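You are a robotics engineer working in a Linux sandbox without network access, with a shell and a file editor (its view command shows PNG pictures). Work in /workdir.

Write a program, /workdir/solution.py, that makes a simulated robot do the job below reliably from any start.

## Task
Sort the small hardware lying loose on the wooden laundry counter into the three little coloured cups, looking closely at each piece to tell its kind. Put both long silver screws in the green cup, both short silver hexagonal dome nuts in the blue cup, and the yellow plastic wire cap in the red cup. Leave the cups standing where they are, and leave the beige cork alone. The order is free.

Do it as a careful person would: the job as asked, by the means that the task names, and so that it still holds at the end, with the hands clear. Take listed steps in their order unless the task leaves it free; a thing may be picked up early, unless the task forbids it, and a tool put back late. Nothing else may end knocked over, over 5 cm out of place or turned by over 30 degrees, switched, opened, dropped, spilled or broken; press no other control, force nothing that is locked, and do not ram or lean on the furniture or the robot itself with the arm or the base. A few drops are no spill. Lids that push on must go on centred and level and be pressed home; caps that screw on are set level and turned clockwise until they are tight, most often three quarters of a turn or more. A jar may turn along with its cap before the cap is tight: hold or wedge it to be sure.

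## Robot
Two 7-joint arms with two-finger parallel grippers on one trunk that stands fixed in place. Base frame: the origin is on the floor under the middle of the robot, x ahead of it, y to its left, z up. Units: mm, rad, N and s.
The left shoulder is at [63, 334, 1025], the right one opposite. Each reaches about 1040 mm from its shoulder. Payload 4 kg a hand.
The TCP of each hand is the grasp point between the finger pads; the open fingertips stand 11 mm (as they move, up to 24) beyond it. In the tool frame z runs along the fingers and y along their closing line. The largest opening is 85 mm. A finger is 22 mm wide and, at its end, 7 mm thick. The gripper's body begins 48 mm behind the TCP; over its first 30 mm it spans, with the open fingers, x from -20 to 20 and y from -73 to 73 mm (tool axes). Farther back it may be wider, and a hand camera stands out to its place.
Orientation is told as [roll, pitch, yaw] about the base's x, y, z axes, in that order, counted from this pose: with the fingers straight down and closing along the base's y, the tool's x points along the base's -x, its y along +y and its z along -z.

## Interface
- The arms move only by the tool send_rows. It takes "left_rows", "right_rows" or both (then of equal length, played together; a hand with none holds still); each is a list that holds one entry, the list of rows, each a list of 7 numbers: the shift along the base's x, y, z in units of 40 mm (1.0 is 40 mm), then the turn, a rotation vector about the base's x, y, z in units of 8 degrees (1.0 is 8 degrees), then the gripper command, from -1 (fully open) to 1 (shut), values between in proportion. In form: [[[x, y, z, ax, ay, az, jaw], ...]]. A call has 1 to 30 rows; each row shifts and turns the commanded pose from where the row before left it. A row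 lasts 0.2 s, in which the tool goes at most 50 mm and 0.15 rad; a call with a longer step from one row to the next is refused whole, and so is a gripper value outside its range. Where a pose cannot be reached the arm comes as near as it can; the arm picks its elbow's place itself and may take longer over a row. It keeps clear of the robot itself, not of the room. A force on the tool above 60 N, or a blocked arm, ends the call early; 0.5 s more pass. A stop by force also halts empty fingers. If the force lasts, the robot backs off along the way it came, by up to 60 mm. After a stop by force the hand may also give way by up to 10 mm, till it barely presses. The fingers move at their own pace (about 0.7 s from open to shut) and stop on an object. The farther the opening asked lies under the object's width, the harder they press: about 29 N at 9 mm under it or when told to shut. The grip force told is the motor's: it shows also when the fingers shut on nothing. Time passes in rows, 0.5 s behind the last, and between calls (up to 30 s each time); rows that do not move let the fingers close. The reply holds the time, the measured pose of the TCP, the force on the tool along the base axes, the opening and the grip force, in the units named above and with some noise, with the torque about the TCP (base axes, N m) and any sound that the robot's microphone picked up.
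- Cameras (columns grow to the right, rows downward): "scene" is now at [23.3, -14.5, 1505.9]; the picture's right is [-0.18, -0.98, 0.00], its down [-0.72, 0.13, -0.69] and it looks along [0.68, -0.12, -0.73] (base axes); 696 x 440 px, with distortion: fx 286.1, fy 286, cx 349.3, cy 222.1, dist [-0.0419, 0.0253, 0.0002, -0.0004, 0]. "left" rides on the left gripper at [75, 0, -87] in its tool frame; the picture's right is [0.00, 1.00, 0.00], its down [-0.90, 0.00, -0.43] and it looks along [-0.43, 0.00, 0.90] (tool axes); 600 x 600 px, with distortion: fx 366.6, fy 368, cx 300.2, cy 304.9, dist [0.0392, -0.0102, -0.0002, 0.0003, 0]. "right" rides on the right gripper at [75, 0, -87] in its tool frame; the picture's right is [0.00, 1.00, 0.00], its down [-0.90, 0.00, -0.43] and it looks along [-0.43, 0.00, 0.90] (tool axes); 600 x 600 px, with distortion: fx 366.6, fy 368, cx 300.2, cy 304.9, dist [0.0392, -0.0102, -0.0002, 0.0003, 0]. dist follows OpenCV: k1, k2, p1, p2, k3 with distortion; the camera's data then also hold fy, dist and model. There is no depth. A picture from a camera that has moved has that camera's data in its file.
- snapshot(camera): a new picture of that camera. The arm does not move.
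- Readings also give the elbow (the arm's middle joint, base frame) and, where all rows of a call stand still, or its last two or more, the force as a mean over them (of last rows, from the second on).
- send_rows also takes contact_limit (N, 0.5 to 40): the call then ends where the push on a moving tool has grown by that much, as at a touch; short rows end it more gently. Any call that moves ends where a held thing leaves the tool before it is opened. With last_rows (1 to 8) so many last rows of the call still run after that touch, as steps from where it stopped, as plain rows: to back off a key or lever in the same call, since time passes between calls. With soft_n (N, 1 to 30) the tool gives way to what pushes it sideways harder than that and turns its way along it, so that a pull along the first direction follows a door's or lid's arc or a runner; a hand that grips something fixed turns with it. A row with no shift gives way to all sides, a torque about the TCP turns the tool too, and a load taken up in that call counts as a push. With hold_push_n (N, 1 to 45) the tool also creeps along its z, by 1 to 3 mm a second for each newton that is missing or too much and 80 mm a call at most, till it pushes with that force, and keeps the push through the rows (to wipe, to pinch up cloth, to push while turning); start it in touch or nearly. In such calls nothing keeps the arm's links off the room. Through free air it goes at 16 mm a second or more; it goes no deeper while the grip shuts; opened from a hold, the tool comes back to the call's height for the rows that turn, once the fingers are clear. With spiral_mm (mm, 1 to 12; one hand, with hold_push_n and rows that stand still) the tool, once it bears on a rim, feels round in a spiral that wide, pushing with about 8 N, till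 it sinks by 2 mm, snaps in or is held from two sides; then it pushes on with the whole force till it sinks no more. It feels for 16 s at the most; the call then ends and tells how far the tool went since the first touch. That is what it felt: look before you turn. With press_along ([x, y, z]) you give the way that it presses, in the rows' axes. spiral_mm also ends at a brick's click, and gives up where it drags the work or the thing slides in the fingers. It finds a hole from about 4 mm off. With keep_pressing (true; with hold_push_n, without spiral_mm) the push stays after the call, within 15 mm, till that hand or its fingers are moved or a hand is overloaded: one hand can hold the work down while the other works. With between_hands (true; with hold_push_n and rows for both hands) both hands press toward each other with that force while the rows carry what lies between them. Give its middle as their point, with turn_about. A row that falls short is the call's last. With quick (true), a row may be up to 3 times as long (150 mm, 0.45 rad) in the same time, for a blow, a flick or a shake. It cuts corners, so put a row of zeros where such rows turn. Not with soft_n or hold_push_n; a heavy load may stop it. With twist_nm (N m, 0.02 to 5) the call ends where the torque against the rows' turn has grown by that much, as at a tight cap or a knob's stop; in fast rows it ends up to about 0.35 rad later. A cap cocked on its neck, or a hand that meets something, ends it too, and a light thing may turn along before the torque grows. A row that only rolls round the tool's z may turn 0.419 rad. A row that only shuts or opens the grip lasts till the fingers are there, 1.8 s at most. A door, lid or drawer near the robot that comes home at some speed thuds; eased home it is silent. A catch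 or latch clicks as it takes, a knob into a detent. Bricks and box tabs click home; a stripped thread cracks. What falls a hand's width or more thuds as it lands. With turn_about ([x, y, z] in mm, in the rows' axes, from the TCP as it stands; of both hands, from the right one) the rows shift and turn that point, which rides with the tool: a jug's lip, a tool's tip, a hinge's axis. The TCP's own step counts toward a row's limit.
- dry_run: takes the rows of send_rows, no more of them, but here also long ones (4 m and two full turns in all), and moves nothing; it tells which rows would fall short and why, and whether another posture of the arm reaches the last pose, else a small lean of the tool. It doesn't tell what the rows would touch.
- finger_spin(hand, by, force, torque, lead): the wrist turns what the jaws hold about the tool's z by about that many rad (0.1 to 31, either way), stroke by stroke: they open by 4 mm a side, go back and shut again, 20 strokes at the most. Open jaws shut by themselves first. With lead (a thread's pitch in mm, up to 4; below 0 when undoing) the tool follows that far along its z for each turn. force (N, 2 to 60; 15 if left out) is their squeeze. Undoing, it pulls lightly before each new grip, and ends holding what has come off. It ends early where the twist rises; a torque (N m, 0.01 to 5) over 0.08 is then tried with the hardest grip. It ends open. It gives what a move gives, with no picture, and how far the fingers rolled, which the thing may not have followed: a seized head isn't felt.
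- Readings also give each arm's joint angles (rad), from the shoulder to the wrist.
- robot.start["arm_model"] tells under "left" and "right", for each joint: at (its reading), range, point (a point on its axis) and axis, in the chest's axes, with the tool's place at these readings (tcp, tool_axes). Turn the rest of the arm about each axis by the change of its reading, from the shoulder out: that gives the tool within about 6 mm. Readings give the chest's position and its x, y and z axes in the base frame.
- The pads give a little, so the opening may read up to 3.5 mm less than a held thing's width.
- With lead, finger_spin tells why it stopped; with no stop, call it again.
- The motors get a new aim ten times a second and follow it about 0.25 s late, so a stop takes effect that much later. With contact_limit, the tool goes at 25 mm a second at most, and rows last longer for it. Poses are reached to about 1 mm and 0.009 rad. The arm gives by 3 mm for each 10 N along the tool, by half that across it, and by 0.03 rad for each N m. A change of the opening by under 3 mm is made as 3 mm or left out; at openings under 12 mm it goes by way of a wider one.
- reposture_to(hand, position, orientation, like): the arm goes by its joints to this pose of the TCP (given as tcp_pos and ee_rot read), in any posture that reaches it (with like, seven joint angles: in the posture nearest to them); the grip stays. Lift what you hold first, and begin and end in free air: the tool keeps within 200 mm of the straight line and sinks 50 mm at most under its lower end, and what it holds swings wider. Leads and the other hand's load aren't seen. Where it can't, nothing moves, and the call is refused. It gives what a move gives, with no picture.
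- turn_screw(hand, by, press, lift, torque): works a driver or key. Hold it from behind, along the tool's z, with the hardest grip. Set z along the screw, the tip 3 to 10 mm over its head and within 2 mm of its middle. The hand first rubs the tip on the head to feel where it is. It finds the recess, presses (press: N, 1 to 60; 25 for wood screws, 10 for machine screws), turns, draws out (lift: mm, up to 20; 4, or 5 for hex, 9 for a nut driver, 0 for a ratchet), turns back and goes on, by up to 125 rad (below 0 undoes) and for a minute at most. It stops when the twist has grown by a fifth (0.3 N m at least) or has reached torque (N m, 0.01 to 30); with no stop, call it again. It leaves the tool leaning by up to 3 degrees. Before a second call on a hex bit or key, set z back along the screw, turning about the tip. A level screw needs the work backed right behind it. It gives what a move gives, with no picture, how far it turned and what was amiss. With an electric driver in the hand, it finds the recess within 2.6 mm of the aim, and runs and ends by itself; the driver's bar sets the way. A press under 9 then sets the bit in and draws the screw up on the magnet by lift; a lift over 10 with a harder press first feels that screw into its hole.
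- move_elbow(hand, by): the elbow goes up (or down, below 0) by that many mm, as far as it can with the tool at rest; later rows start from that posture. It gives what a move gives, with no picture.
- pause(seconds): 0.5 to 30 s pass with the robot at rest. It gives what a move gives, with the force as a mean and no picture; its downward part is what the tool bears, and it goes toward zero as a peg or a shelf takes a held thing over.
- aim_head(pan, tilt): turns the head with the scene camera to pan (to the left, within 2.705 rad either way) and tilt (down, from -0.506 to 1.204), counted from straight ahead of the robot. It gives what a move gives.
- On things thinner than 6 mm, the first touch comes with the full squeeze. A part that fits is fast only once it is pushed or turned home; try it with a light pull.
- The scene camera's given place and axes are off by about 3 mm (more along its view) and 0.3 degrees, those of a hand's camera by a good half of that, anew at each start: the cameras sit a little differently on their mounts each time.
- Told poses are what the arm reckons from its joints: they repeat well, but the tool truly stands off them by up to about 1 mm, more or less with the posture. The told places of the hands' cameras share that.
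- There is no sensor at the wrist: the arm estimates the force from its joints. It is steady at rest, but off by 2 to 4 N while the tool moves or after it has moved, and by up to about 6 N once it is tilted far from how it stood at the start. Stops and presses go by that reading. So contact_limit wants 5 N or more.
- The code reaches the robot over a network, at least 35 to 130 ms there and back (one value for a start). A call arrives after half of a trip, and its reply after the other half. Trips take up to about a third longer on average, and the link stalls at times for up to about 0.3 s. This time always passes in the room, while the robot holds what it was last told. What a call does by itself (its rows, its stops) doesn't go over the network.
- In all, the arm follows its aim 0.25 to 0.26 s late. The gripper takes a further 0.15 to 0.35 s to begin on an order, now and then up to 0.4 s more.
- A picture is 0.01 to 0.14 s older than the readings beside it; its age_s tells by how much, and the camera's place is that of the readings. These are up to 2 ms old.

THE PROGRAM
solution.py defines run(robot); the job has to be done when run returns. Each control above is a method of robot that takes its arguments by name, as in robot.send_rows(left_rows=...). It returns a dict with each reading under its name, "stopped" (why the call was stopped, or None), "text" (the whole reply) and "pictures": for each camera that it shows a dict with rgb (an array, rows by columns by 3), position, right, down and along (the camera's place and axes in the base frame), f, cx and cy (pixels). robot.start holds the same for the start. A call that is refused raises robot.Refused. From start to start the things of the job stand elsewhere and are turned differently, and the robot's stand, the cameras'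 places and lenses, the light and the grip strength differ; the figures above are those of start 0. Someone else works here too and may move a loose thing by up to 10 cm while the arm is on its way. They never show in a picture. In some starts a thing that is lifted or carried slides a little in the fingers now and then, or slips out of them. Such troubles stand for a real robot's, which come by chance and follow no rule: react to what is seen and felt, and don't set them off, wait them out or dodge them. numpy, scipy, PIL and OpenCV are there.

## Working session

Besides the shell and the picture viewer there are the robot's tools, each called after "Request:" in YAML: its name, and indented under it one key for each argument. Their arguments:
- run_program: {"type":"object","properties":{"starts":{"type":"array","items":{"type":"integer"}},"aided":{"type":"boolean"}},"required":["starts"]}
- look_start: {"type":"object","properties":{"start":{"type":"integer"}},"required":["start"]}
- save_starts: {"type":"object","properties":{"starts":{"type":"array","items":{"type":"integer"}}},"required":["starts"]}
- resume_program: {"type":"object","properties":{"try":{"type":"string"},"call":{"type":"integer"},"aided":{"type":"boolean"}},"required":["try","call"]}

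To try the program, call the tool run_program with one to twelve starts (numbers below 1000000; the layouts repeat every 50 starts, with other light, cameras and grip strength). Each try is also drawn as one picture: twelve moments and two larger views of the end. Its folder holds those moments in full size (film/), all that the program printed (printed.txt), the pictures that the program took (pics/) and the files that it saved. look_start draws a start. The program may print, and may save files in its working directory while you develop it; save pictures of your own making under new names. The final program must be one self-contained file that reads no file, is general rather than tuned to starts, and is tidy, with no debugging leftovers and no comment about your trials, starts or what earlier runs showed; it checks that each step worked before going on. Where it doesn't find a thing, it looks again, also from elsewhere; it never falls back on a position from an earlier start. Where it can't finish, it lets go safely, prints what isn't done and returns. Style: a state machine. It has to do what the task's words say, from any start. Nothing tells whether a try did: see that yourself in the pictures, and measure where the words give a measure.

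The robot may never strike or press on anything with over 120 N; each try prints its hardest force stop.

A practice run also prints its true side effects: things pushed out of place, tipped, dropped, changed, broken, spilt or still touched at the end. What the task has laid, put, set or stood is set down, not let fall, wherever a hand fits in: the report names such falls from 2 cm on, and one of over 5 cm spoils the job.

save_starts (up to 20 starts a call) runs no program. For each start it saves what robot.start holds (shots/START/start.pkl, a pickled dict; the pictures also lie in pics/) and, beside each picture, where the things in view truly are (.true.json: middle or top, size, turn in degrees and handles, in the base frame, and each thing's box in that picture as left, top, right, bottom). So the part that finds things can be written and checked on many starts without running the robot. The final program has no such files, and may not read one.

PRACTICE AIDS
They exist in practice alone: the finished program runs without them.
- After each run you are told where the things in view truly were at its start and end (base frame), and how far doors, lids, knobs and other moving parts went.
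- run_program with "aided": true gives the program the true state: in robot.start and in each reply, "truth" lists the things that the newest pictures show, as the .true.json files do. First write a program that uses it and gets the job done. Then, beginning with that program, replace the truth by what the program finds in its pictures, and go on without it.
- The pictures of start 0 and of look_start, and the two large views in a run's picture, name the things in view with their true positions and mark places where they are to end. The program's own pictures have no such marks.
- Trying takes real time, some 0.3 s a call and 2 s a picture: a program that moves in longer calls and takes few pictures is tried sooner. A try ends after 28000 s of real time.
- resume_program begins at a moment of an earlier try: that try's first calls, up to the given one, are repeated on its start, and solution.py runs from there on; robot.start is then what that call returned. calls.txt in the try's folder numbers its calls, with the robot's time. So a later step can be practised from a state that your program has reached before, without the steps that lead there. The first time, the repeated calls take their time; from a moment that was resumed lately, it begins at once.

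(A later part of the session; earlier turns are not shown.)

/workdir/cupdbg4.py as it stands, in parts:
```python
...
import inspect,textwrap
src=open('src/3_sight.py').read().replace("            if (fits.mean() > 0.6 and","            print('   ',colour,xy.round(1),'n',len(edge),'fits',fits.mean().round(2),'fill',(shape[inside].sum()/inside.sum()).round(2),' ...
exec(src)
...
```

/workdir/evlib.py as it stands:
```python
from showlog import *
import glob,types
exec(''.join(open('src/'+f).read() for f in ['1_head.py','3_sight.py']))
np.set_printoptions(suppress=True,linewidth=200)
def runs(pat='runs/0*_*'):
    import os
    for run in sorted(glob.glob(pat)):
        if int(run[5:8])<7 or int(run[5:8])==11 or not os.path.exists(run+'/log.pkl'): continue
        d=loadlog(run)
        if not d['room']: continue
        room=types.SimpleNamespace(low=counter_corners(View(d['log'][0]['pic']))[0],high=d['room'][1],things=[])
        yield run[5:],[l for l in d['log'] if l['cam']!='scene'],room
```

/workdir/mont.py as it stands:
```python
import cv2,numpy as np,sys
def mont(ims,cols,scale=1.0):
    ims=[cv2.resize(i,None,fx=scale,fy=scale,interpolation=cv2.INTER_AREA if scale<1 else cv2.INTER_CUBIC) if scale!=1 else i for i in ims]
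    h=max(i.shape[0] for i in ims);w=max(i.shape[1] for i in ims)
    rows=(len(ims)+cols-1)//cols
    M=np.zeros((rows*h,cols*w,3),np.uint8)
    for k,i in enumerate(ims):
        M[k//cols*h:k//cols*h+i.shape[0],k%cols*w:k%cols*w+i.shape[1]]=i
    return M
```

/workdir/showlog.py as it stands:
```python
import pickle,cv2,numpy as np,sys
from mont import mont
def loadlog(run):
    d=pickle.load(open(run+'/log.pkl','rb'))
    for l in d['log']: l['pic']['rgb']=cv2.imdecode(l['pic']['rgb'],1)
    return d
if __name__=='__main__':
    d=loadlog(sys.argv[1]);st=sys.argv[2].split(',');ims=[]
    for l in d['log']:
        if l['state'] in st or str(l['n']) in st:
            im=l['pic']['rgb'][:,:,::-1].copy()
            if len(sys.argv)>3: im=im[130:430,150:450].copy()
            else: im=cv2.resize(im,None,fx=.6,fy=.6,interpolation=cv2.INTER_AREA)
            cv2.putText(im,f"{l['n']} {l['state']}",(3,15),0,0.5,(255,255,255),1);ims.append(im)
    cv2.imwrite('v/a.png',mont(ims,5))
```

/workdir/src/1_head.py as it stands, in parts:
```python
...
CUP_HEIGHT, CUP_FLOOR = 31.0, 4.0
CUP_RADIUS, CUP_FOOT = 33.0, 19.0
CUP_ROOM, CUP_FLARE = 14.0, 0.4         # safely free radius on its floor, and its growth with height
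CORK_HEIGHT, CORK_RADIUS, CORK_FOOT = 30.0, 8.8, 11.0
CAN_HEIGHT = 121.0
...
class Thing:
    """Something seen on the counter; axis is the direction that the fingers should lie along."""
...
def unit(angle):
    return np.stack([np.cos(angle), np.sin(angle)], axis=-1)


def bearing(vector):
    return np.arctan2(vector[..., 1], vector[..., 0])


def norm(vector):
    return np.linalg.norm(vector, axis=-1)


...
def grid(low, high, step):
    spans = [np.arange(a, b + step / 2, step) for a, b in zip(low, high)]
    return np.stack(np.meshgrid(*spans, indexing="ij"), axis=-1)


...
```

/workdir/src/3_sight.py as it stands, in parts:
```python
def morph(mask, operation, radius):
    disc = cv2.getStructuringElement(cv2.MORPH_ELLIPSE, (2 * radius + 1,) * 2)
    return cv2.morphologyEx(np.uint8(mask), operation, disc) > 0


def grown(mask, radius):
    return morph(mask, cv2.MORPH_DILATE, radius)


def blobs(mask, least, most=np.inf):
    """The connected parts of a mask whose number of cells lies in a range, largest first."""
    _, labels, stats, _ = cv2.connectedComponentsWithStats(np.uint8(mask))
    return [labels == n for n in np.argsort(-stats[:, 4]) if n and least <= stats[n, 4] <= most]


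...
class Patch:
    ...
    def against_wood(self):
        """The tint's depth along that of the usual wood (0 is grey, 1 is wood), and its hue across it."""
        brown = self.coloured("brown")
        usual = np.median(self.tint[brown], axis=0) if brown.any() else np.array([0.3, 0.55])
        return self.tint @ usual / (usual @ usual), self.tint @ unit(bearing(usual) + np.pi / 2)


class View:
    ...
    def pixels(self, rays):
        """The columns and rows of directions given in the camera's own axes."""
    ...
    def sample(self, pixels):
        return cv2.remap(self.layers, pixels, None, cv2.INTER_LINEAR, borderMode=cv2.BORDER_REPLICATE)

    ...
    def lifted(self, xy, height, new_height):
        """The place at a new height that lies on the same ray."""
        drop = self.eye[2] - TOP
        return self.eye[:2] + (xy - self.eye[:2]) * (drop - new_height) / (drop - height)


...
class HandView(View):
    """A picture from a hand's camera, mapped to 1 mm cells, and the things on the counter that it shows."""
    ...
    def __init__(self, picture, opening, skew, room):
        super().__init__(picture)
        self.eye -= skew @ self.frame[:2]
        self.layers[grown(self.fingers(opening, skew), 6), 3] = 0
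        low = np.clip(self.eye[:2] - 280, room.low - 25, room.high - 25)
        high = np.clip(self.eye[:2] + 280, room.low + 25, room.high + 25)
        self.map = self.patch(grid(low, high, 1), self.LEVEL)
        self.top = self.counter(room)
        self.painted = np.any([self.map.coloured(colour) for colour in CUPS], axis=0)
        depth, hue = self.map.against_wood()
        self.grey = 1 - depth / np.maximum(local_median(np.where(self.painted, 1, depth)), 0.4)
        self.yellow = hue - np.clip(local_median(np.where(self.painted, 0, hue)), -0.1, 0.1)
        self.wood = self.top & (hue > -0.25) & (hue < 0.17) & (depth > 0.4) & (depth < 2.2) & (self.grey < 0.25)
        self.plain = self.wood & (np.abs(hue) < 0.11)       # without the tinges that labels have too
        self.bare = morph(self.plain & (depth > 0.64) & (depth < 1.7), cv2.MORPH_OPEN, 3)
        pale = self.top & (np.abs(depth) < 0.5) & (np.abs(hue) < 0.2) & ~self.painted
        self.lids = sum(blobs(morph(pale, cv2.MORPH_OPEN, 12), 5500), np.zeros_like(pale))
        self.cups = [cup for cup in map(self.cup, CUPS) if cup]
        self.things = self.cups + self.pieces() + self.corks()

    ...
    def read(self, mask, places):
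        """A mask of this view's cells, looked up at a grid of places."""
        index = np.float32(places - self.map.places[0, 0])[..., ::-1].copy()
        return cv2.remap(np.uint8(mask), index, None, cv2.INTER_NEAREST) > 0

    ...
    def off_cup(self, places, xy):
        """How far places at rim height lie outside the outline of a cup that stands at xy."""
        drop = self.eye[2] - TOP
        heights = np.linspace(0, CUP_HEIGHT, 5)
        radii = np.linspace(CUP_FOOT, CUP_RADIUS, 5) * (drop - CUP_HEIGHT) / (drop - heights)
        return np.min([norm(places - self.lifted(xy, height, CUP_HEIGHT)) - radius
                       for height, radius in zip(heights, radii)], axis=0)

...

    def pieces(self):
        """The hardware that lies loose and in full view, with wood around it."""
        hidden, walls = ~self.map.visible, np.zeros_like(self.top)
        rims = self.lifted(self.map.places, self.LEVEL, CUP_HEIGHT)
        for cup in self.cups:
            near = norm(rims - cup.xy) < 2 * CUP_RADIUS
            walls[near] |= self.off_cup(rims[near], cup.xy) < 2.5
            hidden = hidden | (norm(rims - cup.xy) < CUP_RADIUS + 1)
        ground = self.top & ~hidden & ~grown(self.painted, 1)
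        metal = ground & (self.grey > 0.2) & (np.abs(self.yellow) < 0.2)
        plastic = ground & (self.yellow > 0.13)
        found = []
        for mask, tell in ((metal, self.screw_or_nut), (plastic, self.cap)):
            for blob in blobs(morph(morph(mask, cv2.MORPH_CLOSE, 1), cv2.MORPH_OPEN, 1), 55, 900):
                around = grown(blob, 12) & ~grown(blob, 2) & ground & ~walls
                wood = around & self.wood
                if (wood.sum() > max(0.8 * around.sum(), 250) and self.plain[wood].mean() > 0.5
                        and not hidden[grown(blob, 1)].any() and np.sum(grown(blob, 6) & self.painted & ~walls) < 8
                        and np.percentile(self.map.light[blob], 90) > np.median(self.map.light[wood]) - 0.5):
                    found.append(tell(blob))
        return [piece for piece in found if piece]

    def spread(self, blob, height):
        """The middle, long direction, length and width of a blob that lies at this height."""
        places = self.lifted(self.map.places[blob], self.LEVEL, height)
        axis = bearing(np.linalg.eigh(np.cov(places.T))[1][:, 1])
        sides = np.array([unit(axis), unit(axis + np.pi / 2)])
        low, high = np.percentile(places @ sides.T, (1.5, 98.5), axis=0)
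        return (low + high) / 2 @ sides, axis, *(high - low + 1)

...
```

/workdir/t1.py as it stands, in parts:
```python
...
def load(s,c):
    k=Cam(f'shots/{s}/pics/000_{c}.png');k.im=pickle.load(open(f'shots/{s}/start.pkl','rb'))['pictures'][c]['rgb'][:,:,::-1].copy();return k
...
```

View /workdir/v/a.png

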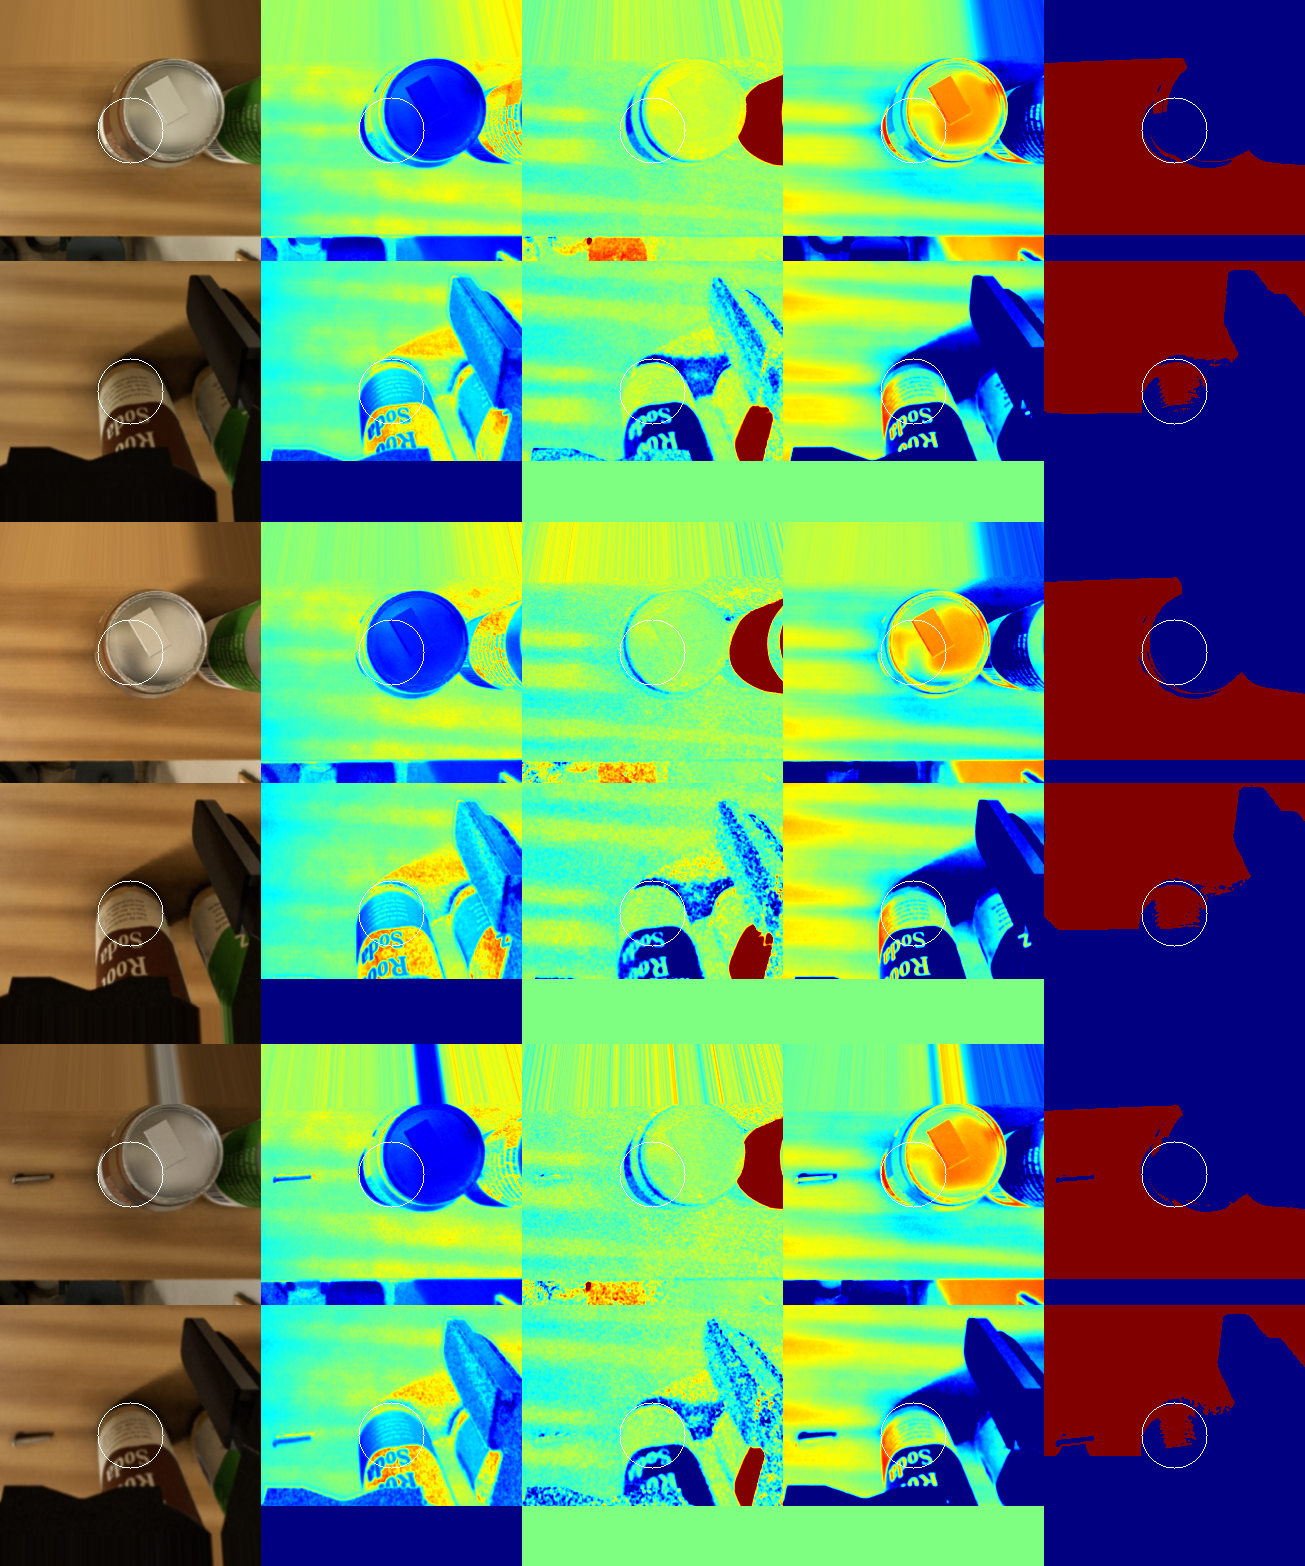

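```bash
cd /workdir && python3 showlog.py runs/019_start51 126,128,188,192,194,196,198,200,202,204
```

```text
(no output)
```

View /workdir/v/a.png

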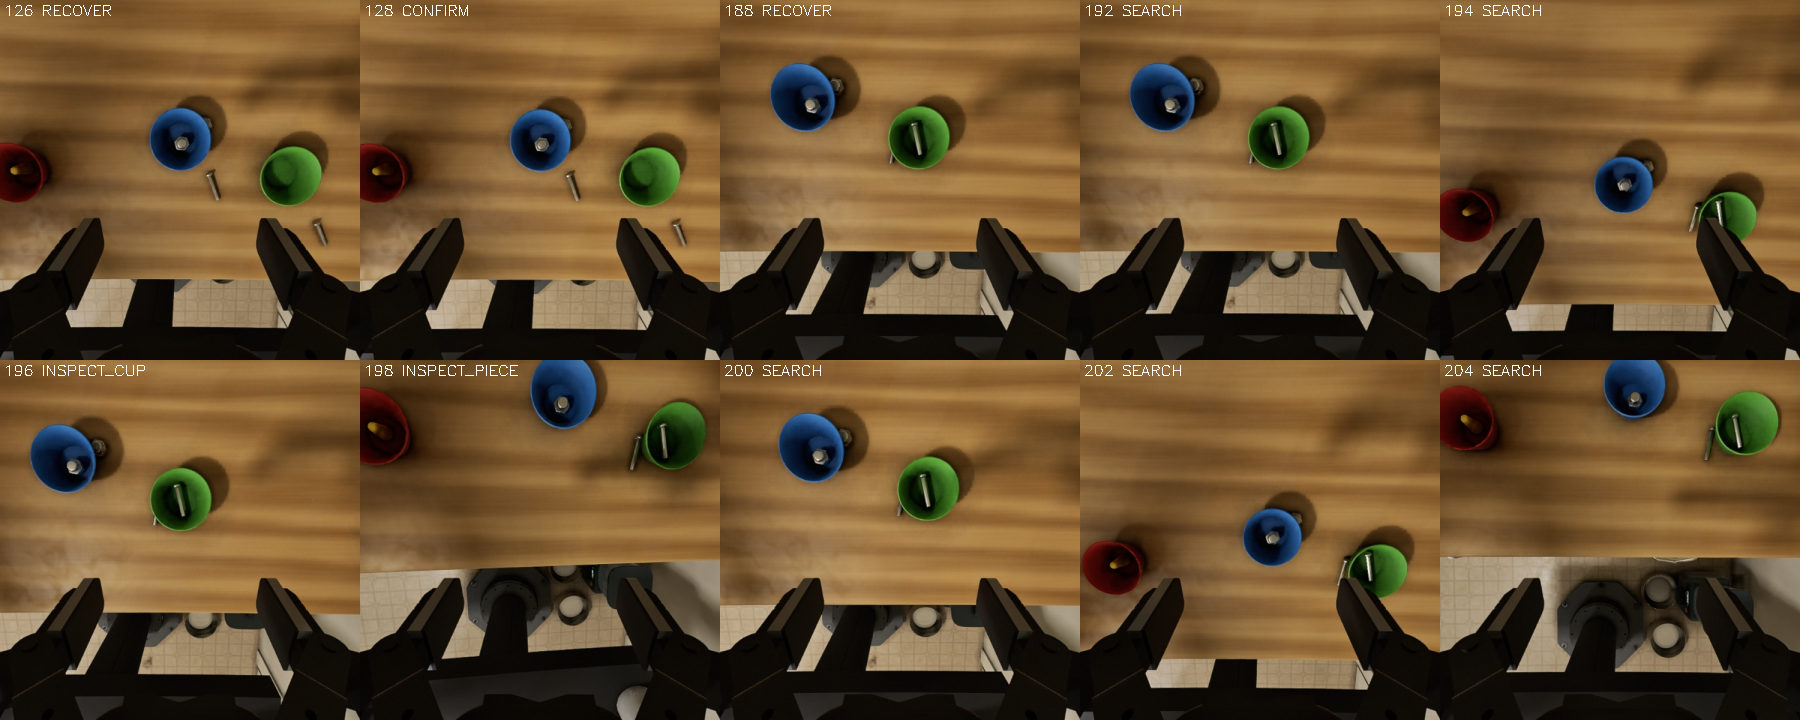

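```bash
cd /workdir && cp -r src old/v3src && python3 - <<'E'
p='src/3_sight.py';s=open(p).read()
old=s[s.index("    def pieces(self):"):s.index("    def spread(self")]
new='''    def surroundings(self):
        """The cells that are hidden by the fingers or a cup's mouth, and those that a cup's wall covers."""
        hidden, walls = ~self.map.visible, np.zeros_like(self.top)
        rims = self.lifted(self.map.places, self.LEVEL, CUP_HEIGHT)
        for cup in self.cups:
            near = norm(rims - cup.xy) < 2 * CUP_RADIUS
            walls[near] |= self.off_cup(rims[near], cup.xy) < 2.5
            hidden = hidden | (norm(rims - cup.xy) < CUP_RADIUS + 1)
        return hidden, walls

    def pieces(self):
        """The hardware that lies loose and in full view, with wood around it."""
        hidden, walls = self.surroundings()
        ground = self.top & ~hidden & ~grown(self.painted, 1)
        found = []
        for mask, tell in ((self.metal, self.screw_or_nut), (self.plastic, self.cap)):
            for blob in blobs(morph(morph(mask & ground, cv2.MORPH_CLOSE, 1), cv2.MORPH_OPEN, 1), 55, 900):
                around = grown(blob, 12) & ~grown(blob, 2) & ground & ~walls
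                wood = around & self.wood
                if (wood.sum() > max(0.8 * around.sum(), 250) and self.plain[wood].mean() > 0.5
                        and not hidden[grown(blob, 1)].any() and np.sum(grown(blob, 6) & self.painted & ~walls) < 8
                        and np.percentile(self.map.light[blob], 90) > np.median(self.map.light[wood]) - 0.5):
                    found.append(tell(blob))
        return [piece for piece in found if piece]

    def strays(self):
        """Metal or plastic that lies so close to a cup that its rim or shadow may hide what it is."""
        hidden, walls = self.surroundings()
        marks = (self.metal | self.plastic) & self.top & ~hidden & ~walls & ~grown(self.painted, 1)
        marks = morph(morph(marks, cv2.MORPH_CLOSE, 1), cv2.MORPH_OPEN, 1)
        found = [Thing("stray", self.spread(blob, 6)[0], dbg=(int(blob.sum()), np.percentile(self.grey[blob], 75).round(2), np.percentile(self.yellow[blob], 75).round(2))) for blob in blobs(marks, 25, 600)]
        return [stray for stray in found if any(norm(stray.xy - cup.xy) < TIGHT + 10 for cup in self.cups)]

'''
s=s.replace(old,new)
s=s.replace("""        self.wood = self.top &""","""        self.metal = (self.grey > 0.2) & (np.abs(self.yellow) < 0.2)
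        self.plastic = self.yellow > 0.13
        self.wood = self.top &""")
open(p,'w').write(s)
p='src/1_head.py';s=open(p).read()
s=s.replace("""CORK_HEIGHT, CORK""","""TIGHT = 54.0                            # nearer to a cup's middle, a piece leaves no room for a good grip
CORK_HEIGHT, CORK""",1)
open(p,'w').write(s)
E
cat > straytest.py <<'E'
from evlib import *
HandView.corks=lambda s:[]
for name,log,r in runs(sys.argv[1]):
    states=sys.argv[2].split(',');seen=set();k=0
    for l in log:
        if l['state'] not in states: continue
        key=tuple(np.round(np.array(l['pic']['position'])/8))
        if key in seen: continue
        seen.add(key)
        v=HandView(l['pic'],l['opening'],np.zeros(2),r);k+=1
        T=[t for ll in log if abs(ll['n']-l['n'])<9 for t in ll['truth'] or [] if t['name'] in('wood screw','cap nut','wire cap')]
        for s in v.strays():
            t=min(T,key=lambda t:norm(s.xy-t['centre'][:2]),default=None);d=norm(s.xy-t['centre'][:2]) if t else 99
            cup=min(v.cups,key=lambda c:norm(c.xy-s.xy));a=unit(bearing(s.xy-cup.xy))
            if d>20 or len(sys.argv)>3: print(name,l['n'],cup.name,'r%d'%norm(s.xy-cup.xy),'slant%d'%((v.eye[:2]-cup.xy)@a),t['name'][-4:] if d<20 else 'FALSE',(s.xy-t['centre'][:2]).round() if d<20 else s.xy.round(),[float(x) for x in s.dbg],flush=True)
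    print(name,k,'views')
E
python3 - <<'E'
import json,glob,numpy as np,pickle
d=[]
for f in glob.glob('/workdir/runs/01[2-6]*/log.pkl'):
    log=pickle.load(open(f,'rb'))['log'];T=[t for l in log if l['state']=='SURVEY' for t in l['truth'] or [] if t['centre'][2]<1000]
    C=[t['centre'][:2] for t in T if t['name']=='muffin cup']
    d+=list({round(min(np.linalg.norm(np.subtract(t['centre'][:2],c)) for c in C)) for t in T if t['name'] in('wood screw','cap nut','wire cap')})
print(sorted(d)[:20])
E
(python3 straytest.py 'runs/017_start7*' SURVEY,CONFIRM,INSPECT_PIECE,INSPECT_CUP > /tmp/c1.txt &) ; python3 straytest.py 'runs/019_start51' SEARCH,INSPECT_PIECE all | cut -c13- | head -60; cat /tmp/c1.txt
```

```text
[67, 70, 70, 70, 70, 70, 71, 71, 71, 71, 74, 75, 77, 80, 80, 82, 84, 88, 89, 89]
150 blue r30 slant104  nut [-6. -4.] [264.0, 0.66, 0.02]
192 blue r34 slant69  nut [-2. -6.] [133.0, 0.58, 0.03]
192 green r40 slant16 crew [-15.   0.] [35.0, 0.66, -0.0]
194 green r31 slant77 crew [-1. -1.] [178.0, 0.66, 0.03]
194 blue r37 slant28  nut [ 2. -7.] [62.0, 0.58, 0.01]
198 green r40 slant172 crew [-14.   2.] [56.0, 0.63, 0.05]
200 blue r36 slant48  nut [ 1. -6.] [96.0, 0.54, 0.03]
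200 green r39 slant31 crew [-14.   0.] [51.0, 0.61, 0.01]
202 green r27 slant127 crew [10. -3.] [81.0, 0.67, 0.22]
202 blue r38 slant18  nut [ 3. -8.] [39.0, 0.54, 0.01]
204 green r41 slant179 crew [-16.   2.] [38.0, 0.53, 0.13]
206 blue r30 slant118  nut [-7. -4.] [288.0, 0.63, 0.02]
206 green r39 slant13 crew [-16.  -1.] [49.0, 0.63, 0.11]
208 blue r29 slant199  nut [-5. -3.] [241.0, 0.69, 0.0]
208 blue r42 slant90 FALSE [ 606. -149.] [52.0, 0.25, 0.0]
218 blue r30 slant188  nut [-5. -4.] [205.0, 0.68, 0.01]
220 green r40 slant5 crew [-17.  -1.] [41.0, 0.64, 0.09]
222 green r39 slant126 crew [-14.   1.] [70.0, 0.53, 0.13]
224 blue r37 slant46  nut [ 3. -6.] [83.0, 0.56, 0.01]
224 green r38 slant29 crew [-11.   1.] [70.0, 0.59, -0.0]
226 blue r27 slant182  nut [ 3. 12.] [432.0, 0.93, 0.01]
248 green r28 slant185 crew [ 9. -2.] [117.0, 0.73, 0.2]
248 red r34 slant50 FALSE [635.  84.] [77.0, 0.35, 0.0]
248 red r43 slant-25 FALSE [629. 105.] [57.0, 0.24, 0.0]
256 blue r36 slant38  nut [-0. -7.] [111.0, 0.51, 0.03]
256 green r38 slant50 crew [-14.  -1.] [64.0, 0.6, 0.03]
258 blue r30 slant147  nut [ 1. -1.] [251.0, 0.73, 0.0]
258 blue r33 slant56 FALSE [ 670. -107.] [75.0, 0.3, -0.0]
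260 green r32 slant57 crew [-1. -0.] [150.0, 0.65, 0.02]
260 blue r37 slant47  nut [ 3. -6.] [92.0, 0.6, 0.02]
264 green r40 slant226 crew [-14.   2.] [53.0, 0.59, 0.14]
264 green r27 slant191 crew [14. -3.] [31.0, 0.68, 0.05]
268 green r27 slant131 crew [10. -3.] [65.0, 0.69, 0.09]
268 blue r39 slant15  nut [ 3. -8.] [44.0, 0.56, 0.02]
272 blue r30 slant116  nut [-8. -4.] [299.0, 0.64, 0.02]
272 green r39 slant15 crew [-16.  -1.] [50.0, 0.62, 0.08]
274 blue r30 slant198  nut [-3. -3.] [212.0, 0.64, 0.01]
274 blue r42 slant90 FALSE [ 606. -149.] [50.0, 0.25, 0.0]
284 blue r28 slant190  nut [-6. -3.] [237.0, 0.69, 0.01]
290 green r40 slant171 crew [-15.   1.] [50.0, 0.48, 0.18]
292 blue r36 slant44  nut [ 0. -7.] [97.0, 0.51, 0.02]
292 green r39 slant38 crew [-14.   0.] [56.0, 0.6, 0.0]
294 green r31 slant99 crew [ 1. -1.] [179.0, 0.67, 0.02]
296 green r41 slant181 crew [-16.   1.] [41.0, 0.51, 0.2]
298 green r39 slant16 crew [-16.  -2.] [52.0, 0.61, 0.16]
300 blue r29 slant196  nut [-5. -3.] [229.0, 0.68, 0.01]
300 blue r62 slant37 FALSE [ 580. -143.] [70.0, 0.23, -0.0]
342 green r32 slant85 crew [1. 0.] [199.0, 0.67, 0.04]
342 blue r39 slant21  nut [ 4. -5.] [65.0, 0.59, 0.02]
348 green r39 slant156 crew [-14.   1.] [62.0, 0.54, 0.15]
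368 blue r29 slant185  nut [-4. -3.] [225.0, 0.71, 0.01]
370 green r39 slant6 crew [-16.  -2.] [52.0, 0.62, 0.07]
374 blue r37 slant45  nut [ 3. -7.] [85.0, 0.57, 0.02]
374 green r37 slant30 crew [-11.   1.] [69.0, 0.6, -0.01]
398 green r37 slant153 crew [-9.  1.] [93.0, 0.63, 0.06]
400 blue r36 slant49  nut [ 1. -6.] [104.0, 0.54, 0.03]
400 green r39 slant30 crew [-15.   0.] [48.0, 0.62, -0.0]
408 blue r29 slant200  nut [-5. -3.] [233.0, 0.67, 0.01]
408 blue r42 slant92 FALSE [ 607. -149.] [50.0, 0.26, 0.0]
442 red r39 slant117 FALSE [586.  31.] [525.0, 0.45, 0.0]
017_start74 8 green r26 slant169 FALSE [ 822. -335.] [37.0, 0.39, -0.02]
017_start74 21 views
017_start75 8 green r30 slant103 FALSE [ 584. -335.] [153.0, 0.45, -0.01]
017_start75 8 green r30 slant80 FALSE [ 632. -305.] [83.0, 0.38, -0.02]
017_start75 8 green r27 slant239 FALSE [ 620. -332.] [28.0, 0.38, -0.06]
017_start75 8 green r36 slant22 FALSE [ 572. -331.] [27.0, 0.28, 0.0]
017_start75 10 blue r59 slant-129 FALSE [ 615. -157.] [74.0, 0.26, 0.0]
017_start75 10 blue r27 slant126 FALSE [ 669. -225.] [57.0, 0.42, -0.15]
017_start75 16 red r31 slant63 FALSE [601. -22.] [61.0, 0.3, -0.01]
017_start75 16 green r26 slant169 FALSE [ 627. -307.] [42.0, 0.33, -0.08]
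017_start75 22 red r34 slant55 FALSE [554. -65.] [282.0, 0.32, -0.0]
017_start75 22 red r55 slant-149 FALSE [534. -11.] [56.0, 0.25, -0.02]
017_start75 22 red r48 slant-98 FALSE [532. -34.] [34.0, 0.25, -0.01]
017_start75 140 red r33 slant93 FALSE [560. -71.] [169.0, 0.34, -0.0]
017_start75 140 red r40 slant-3 FALSE [541. -59.] [90.0, 0.27, -0.01]
017_start75 140 red r54 slant-149 FALSE [534. -12.] [35.0, 0.26, -0.02]
017_start75 19 views
017_start77 10 blue r26 slant181 FALSE [ 573. -158.] [40.0, 0.5, -0.16]
017_start77 10 blue r26 slant164 FALSE [ 584. -151.] [26.0, 0.49, -0.15]
017_start77 18 views
017_start79 100 red r32 slant51 FALSE [681. -33.] [34.0, 0.35, -0.01]
017_start79 18 views
```

```bash
cd /workdir && cat > strayview.py <<'E'
from evlib import *
HandView.corks=lambda s:[]
rows=[]
for spec in sys.argv[1:]:
    run,ns=spec.split(':')
    name,log,r=next(runs('runs/'+run))
    for item in ns.split(','):
        n,col=int(item[:-1]),item[-1]
        l=[l for l in log if l['n']==n][0]
        v=HandView(l['pic'],l['opening'],np.zeros(2),r)
        c=[c.xy for c in v.cups if c.name[0]==col][0];G=grid(c-65,c+65,0.8)
        d0,h0=v.map.against_wood();hidden,walls=v.surroundings()
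        idx=np.float32(G-v.map.places[0,0])[...,::-1].copy();rd=lambda a:cv2.remap(np.float32(a),idx,None,cv2.INTER_NEAREST)
        rgb=np.uint8(np.clip(1.5*(np.exp(v.sample(v.pixels((G-v.eye[:2])@v.frame.T[:2]+(904-v.eye[2])*v.frame[:,2]))[...,:3])-10),0,255))[...,::-1]
        g=lambda a:cv2.applyColorMap(np.uint8(np.clip(a,0,1)*255),cv2.COLORMAP_JET)*np.uint8(rd(~walls)>0)[...,None]
        ims=[rgb.copy(),g(rd(v.grey)),g(rd(h0)*1.25+.5),g(rd(v.painted))]
        for s in v.strays(): cv2.circle(ims[0],tuple(np.int32((s.xy-G[0,0])/.8)[::-1].tolist()),3,(255,0,255),-1)
        rows.append(np.vstack([i[::-1,::-1] for i in ims]))
cv2.imwrite('v/a.png',np.hstack(rows))
E
python3 strayview.py 019_start51:198g,202g,264g,208b,226b,442r,248r 017_start75:8g,22r 017_start77:10b
```

```text
(no output)
```

View /workdir/v/a.png

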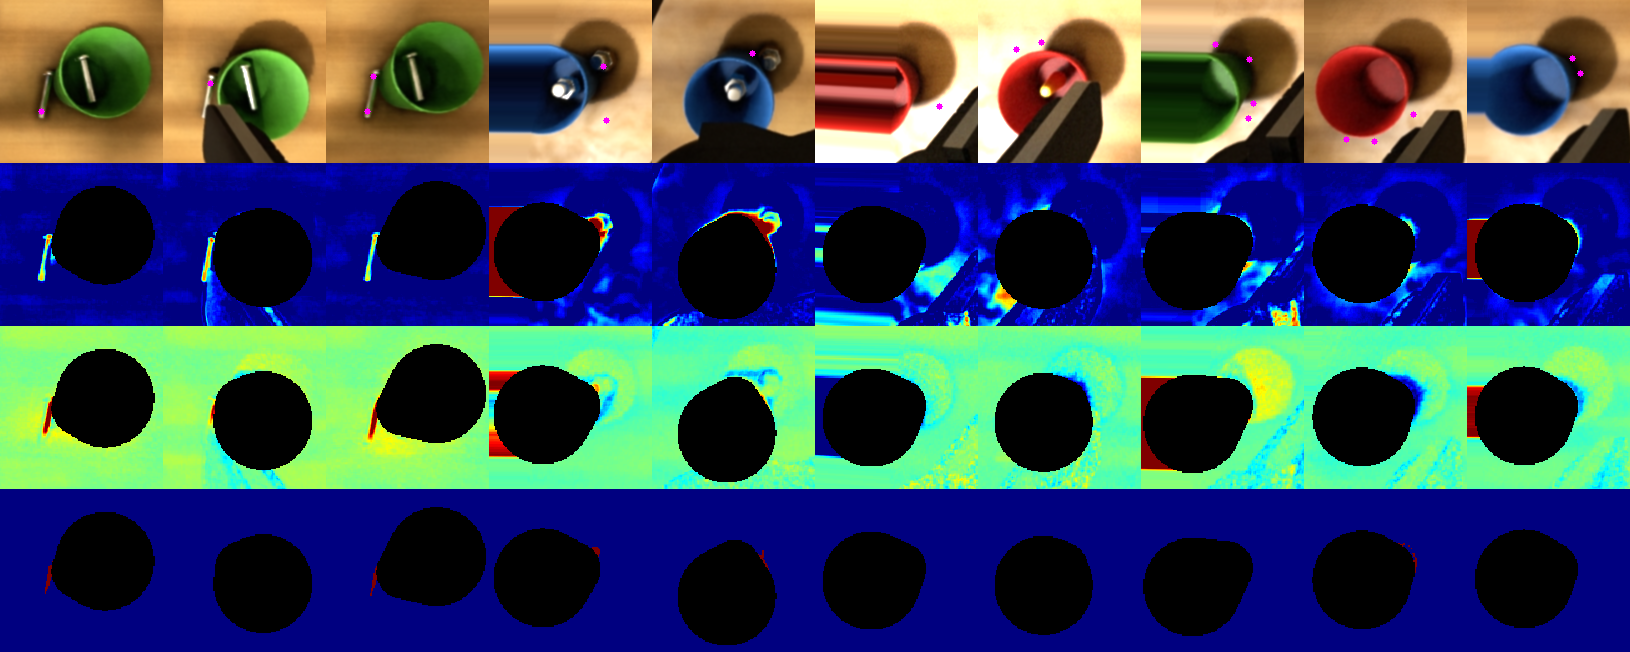

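```bash
cd /workdir && python3 - <<'E'
p='src/3_sight.py';s=open(p).read()
old=s[s.index("    def strays(self):"):s.index("    def spread(self")]
new='''    def strays(self):
        """Metal or plastic that lies so close to a cup that its rim, shadow or colour may hide what it is."""
        hidden, walls = self.surroundings()
        marks = ((self.grey > 0.35) | (self.yellow > 0.2)) & self.top & ~hidden & ~walls
        sharp = np.hypot(*np.gradient(self.map.light))
        found = [Thing("stray", self.spread(blob, 6)[0], dbg=(int(blob.sum()), np.percentile(self.grey[blob], 75).round(2), np.percentile(self.yellow[blob], 75).round(2), np.percentile(sharp[blob], 75).round(3)))
                 for blob in blobs(morph(morph(marks, cv2.MORPH_CLOSE, 1), cv2.MORPH_OPEN, 1), 30, 600)]
        return [stray for stray in found if any(norm(stray.xy - cup.xy) < TIGHT + 10 for cup in self.cups)]

'''
s=s.replace(old,new)
s=s.replace("""        self.metal = (self.grey > 0.2) & (np.abs(self.yellow) < 0.2)
        self.plastic = self.yellow > 0.13
""","")
s=s.replace("""        found = []
        for mask, tell in ((self.metal, self.screw_or_nut), (self.plastic, self.cap)):
            for blob in blobs(morph(morph(mask & ground,""","""        metal = ground & (self.grey > 0.2) & (np.abs(self.yellow) < 0.2)
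        plastic = ground & (self.yellow > 0.13)
        found = []
        for mask, tell in ((metal, self.screw_or_nut), (plastic, self.cap)):
            for blob in blobs(morph(morph(mask,""")
open(p,'w').write(s)
E
sed -i 's/\[float(x) for x in s.dbg\]/[round(float(x),2) for x in s.dbg]/' straytest.py
(python3 straytest.py 'runs/01[47]_start[27]*' SURVEY,CONFIRM > /tmp/c1.txt &) ; python3 straytest.py 'runs/019_start51' SEARCH,INSPECT_PIECE all | cut -c13- | awk '{split($4,a,"t"); if (a[2]>90 || /FALSE/) print}' | head -40; sleep 100; grep -v views /tmp/c1.txt | cut -c10-
```

```text
150 blue r30 slant102  nut [-5. -4.] [215.0, 0.67, 0.02, 0.24]
198 green r30 slant179 crew [-1. -2.] [214.0, 0.57, 0.43, 0.4]
202 green r27 slant127 crew [10. -3.] [75.0, 0.67, 0.25, 0.48]
204 green r30 slant168 crew [-1. -2.] [202.0, 0.57, 0.49, 0.27]
206 blue r30 slant109  nut [-6. -4.] [246.0, 0.67, 0.02, 0.27]
208 blue r30 slant197  nut [-4. -4.] [214.0, 1.09, 0.01, 0.34]
218 blue r30 slant185  nut [-3. -3.] [232.0, 1.12, 0.02, 0.31]
222 green r34 slant120 crew [-7. -1.] [122.0, 0.52, 0.39, 0.34]
226 blue r27 slant175  nut [ 2. 10.] [415.0, 1.07, 0.02, 0.23]
248 red r63 slant-152 FALSE [561. 117.] [175.0, 0.71, 0.03, 0.02]
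248 green r28 slant185 crew [ 9. -2.] [105.0, 0.73, 0.22, 0.48]
258 blue r31 slant146  nut [ 1. -2.] [273.0, 0.98, 0.02, 0.3]
260 green r28 slant101 crew [11. -2.] [31.0, 0.68, 0.04, 0.38]
264 green r30 slant230 crew [-1. -1.] [200.0, 0.58, 0.4, 0.34]
268 green r27 slant131 crew [10. -3.] [65.0, 0.69, 0.19, 0.5]
272 blue r30 slant102  nut [-6. -4.] [224.0, 0.7, 0.02, 0.3]
274 blue r30 slant198  nut [-3. -4.] [229.0, 0.98, 0.02, 0.36]
284 blue r29 slant188  nut [-4. -3.] [245.0, 1.05, 0.03, 0.37]
290 green r30 slant156 crew [-1. -2.] [198.0, 0.57, 0.5, 0.34]
294 green r31 slant93 crew [-1. -1.] [166.0, 0.67, 0.07, 0.35]
296 green r30 slant168 crew [-1. -2.] [209.0, 0.56, 0.52, 0.28]
300 blue r30 slant194  nut [-3. -4.] [225.0, 1.09, 0.03, 0.35]
342 red r41 slant107 FALSE [582.  32.] [420.0, 0.45, -0.0, 0.01]
348 green r31 slant150 crew [-1. -2.] [192.0, 0.56, 0.44, 0.32]
368 blue r30 slant184  nut [-3. -4.] [222.0, 1.12, 0.02, 0.35]
398 green r31 slant164 crew [-0. -2.] [185.0, 0.6, 0.32, 0.31]
408 blue r30 slant199  nut [-4. -3.] [233.0, 1.01, 0.02, 0.34]
442 red r40 slant104 FALSE [583.  32.] [378.0, 0.46, -0.0, 0.01]
448 green r31 slant231 crew [-1. -1.] [192.0, 0.52, 0.41, 0.33]
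458 blue r30 slant197  nut [-4. -4.] [245.0, 0.95, 0.02, 0.32]
494 green r31 slant137 crew [ 1. -1.] [204.0, 0.53, 0.4, 0.3]
23 120 red r28 slant103 FALSE [ 654. -151.] [59.0, 0.42, 0.01, 0.05]
75 8 green r27 slant98 FALSE [ 585. -333.] [58.0, 0.68, -0.02, 0.28]
75 44 red r26 slant172 FALSE [594. -65.] [35.0, 0.48, -0.33, 0.11]
75 44 red r29 slant79 FALSE [560. -66.] [32.0, 0.53, -0.01, 0.17]
75 140 red r29 slant82 FALSE [560. -67.] [31.0, 0.5, -0.01, 0.19]
```

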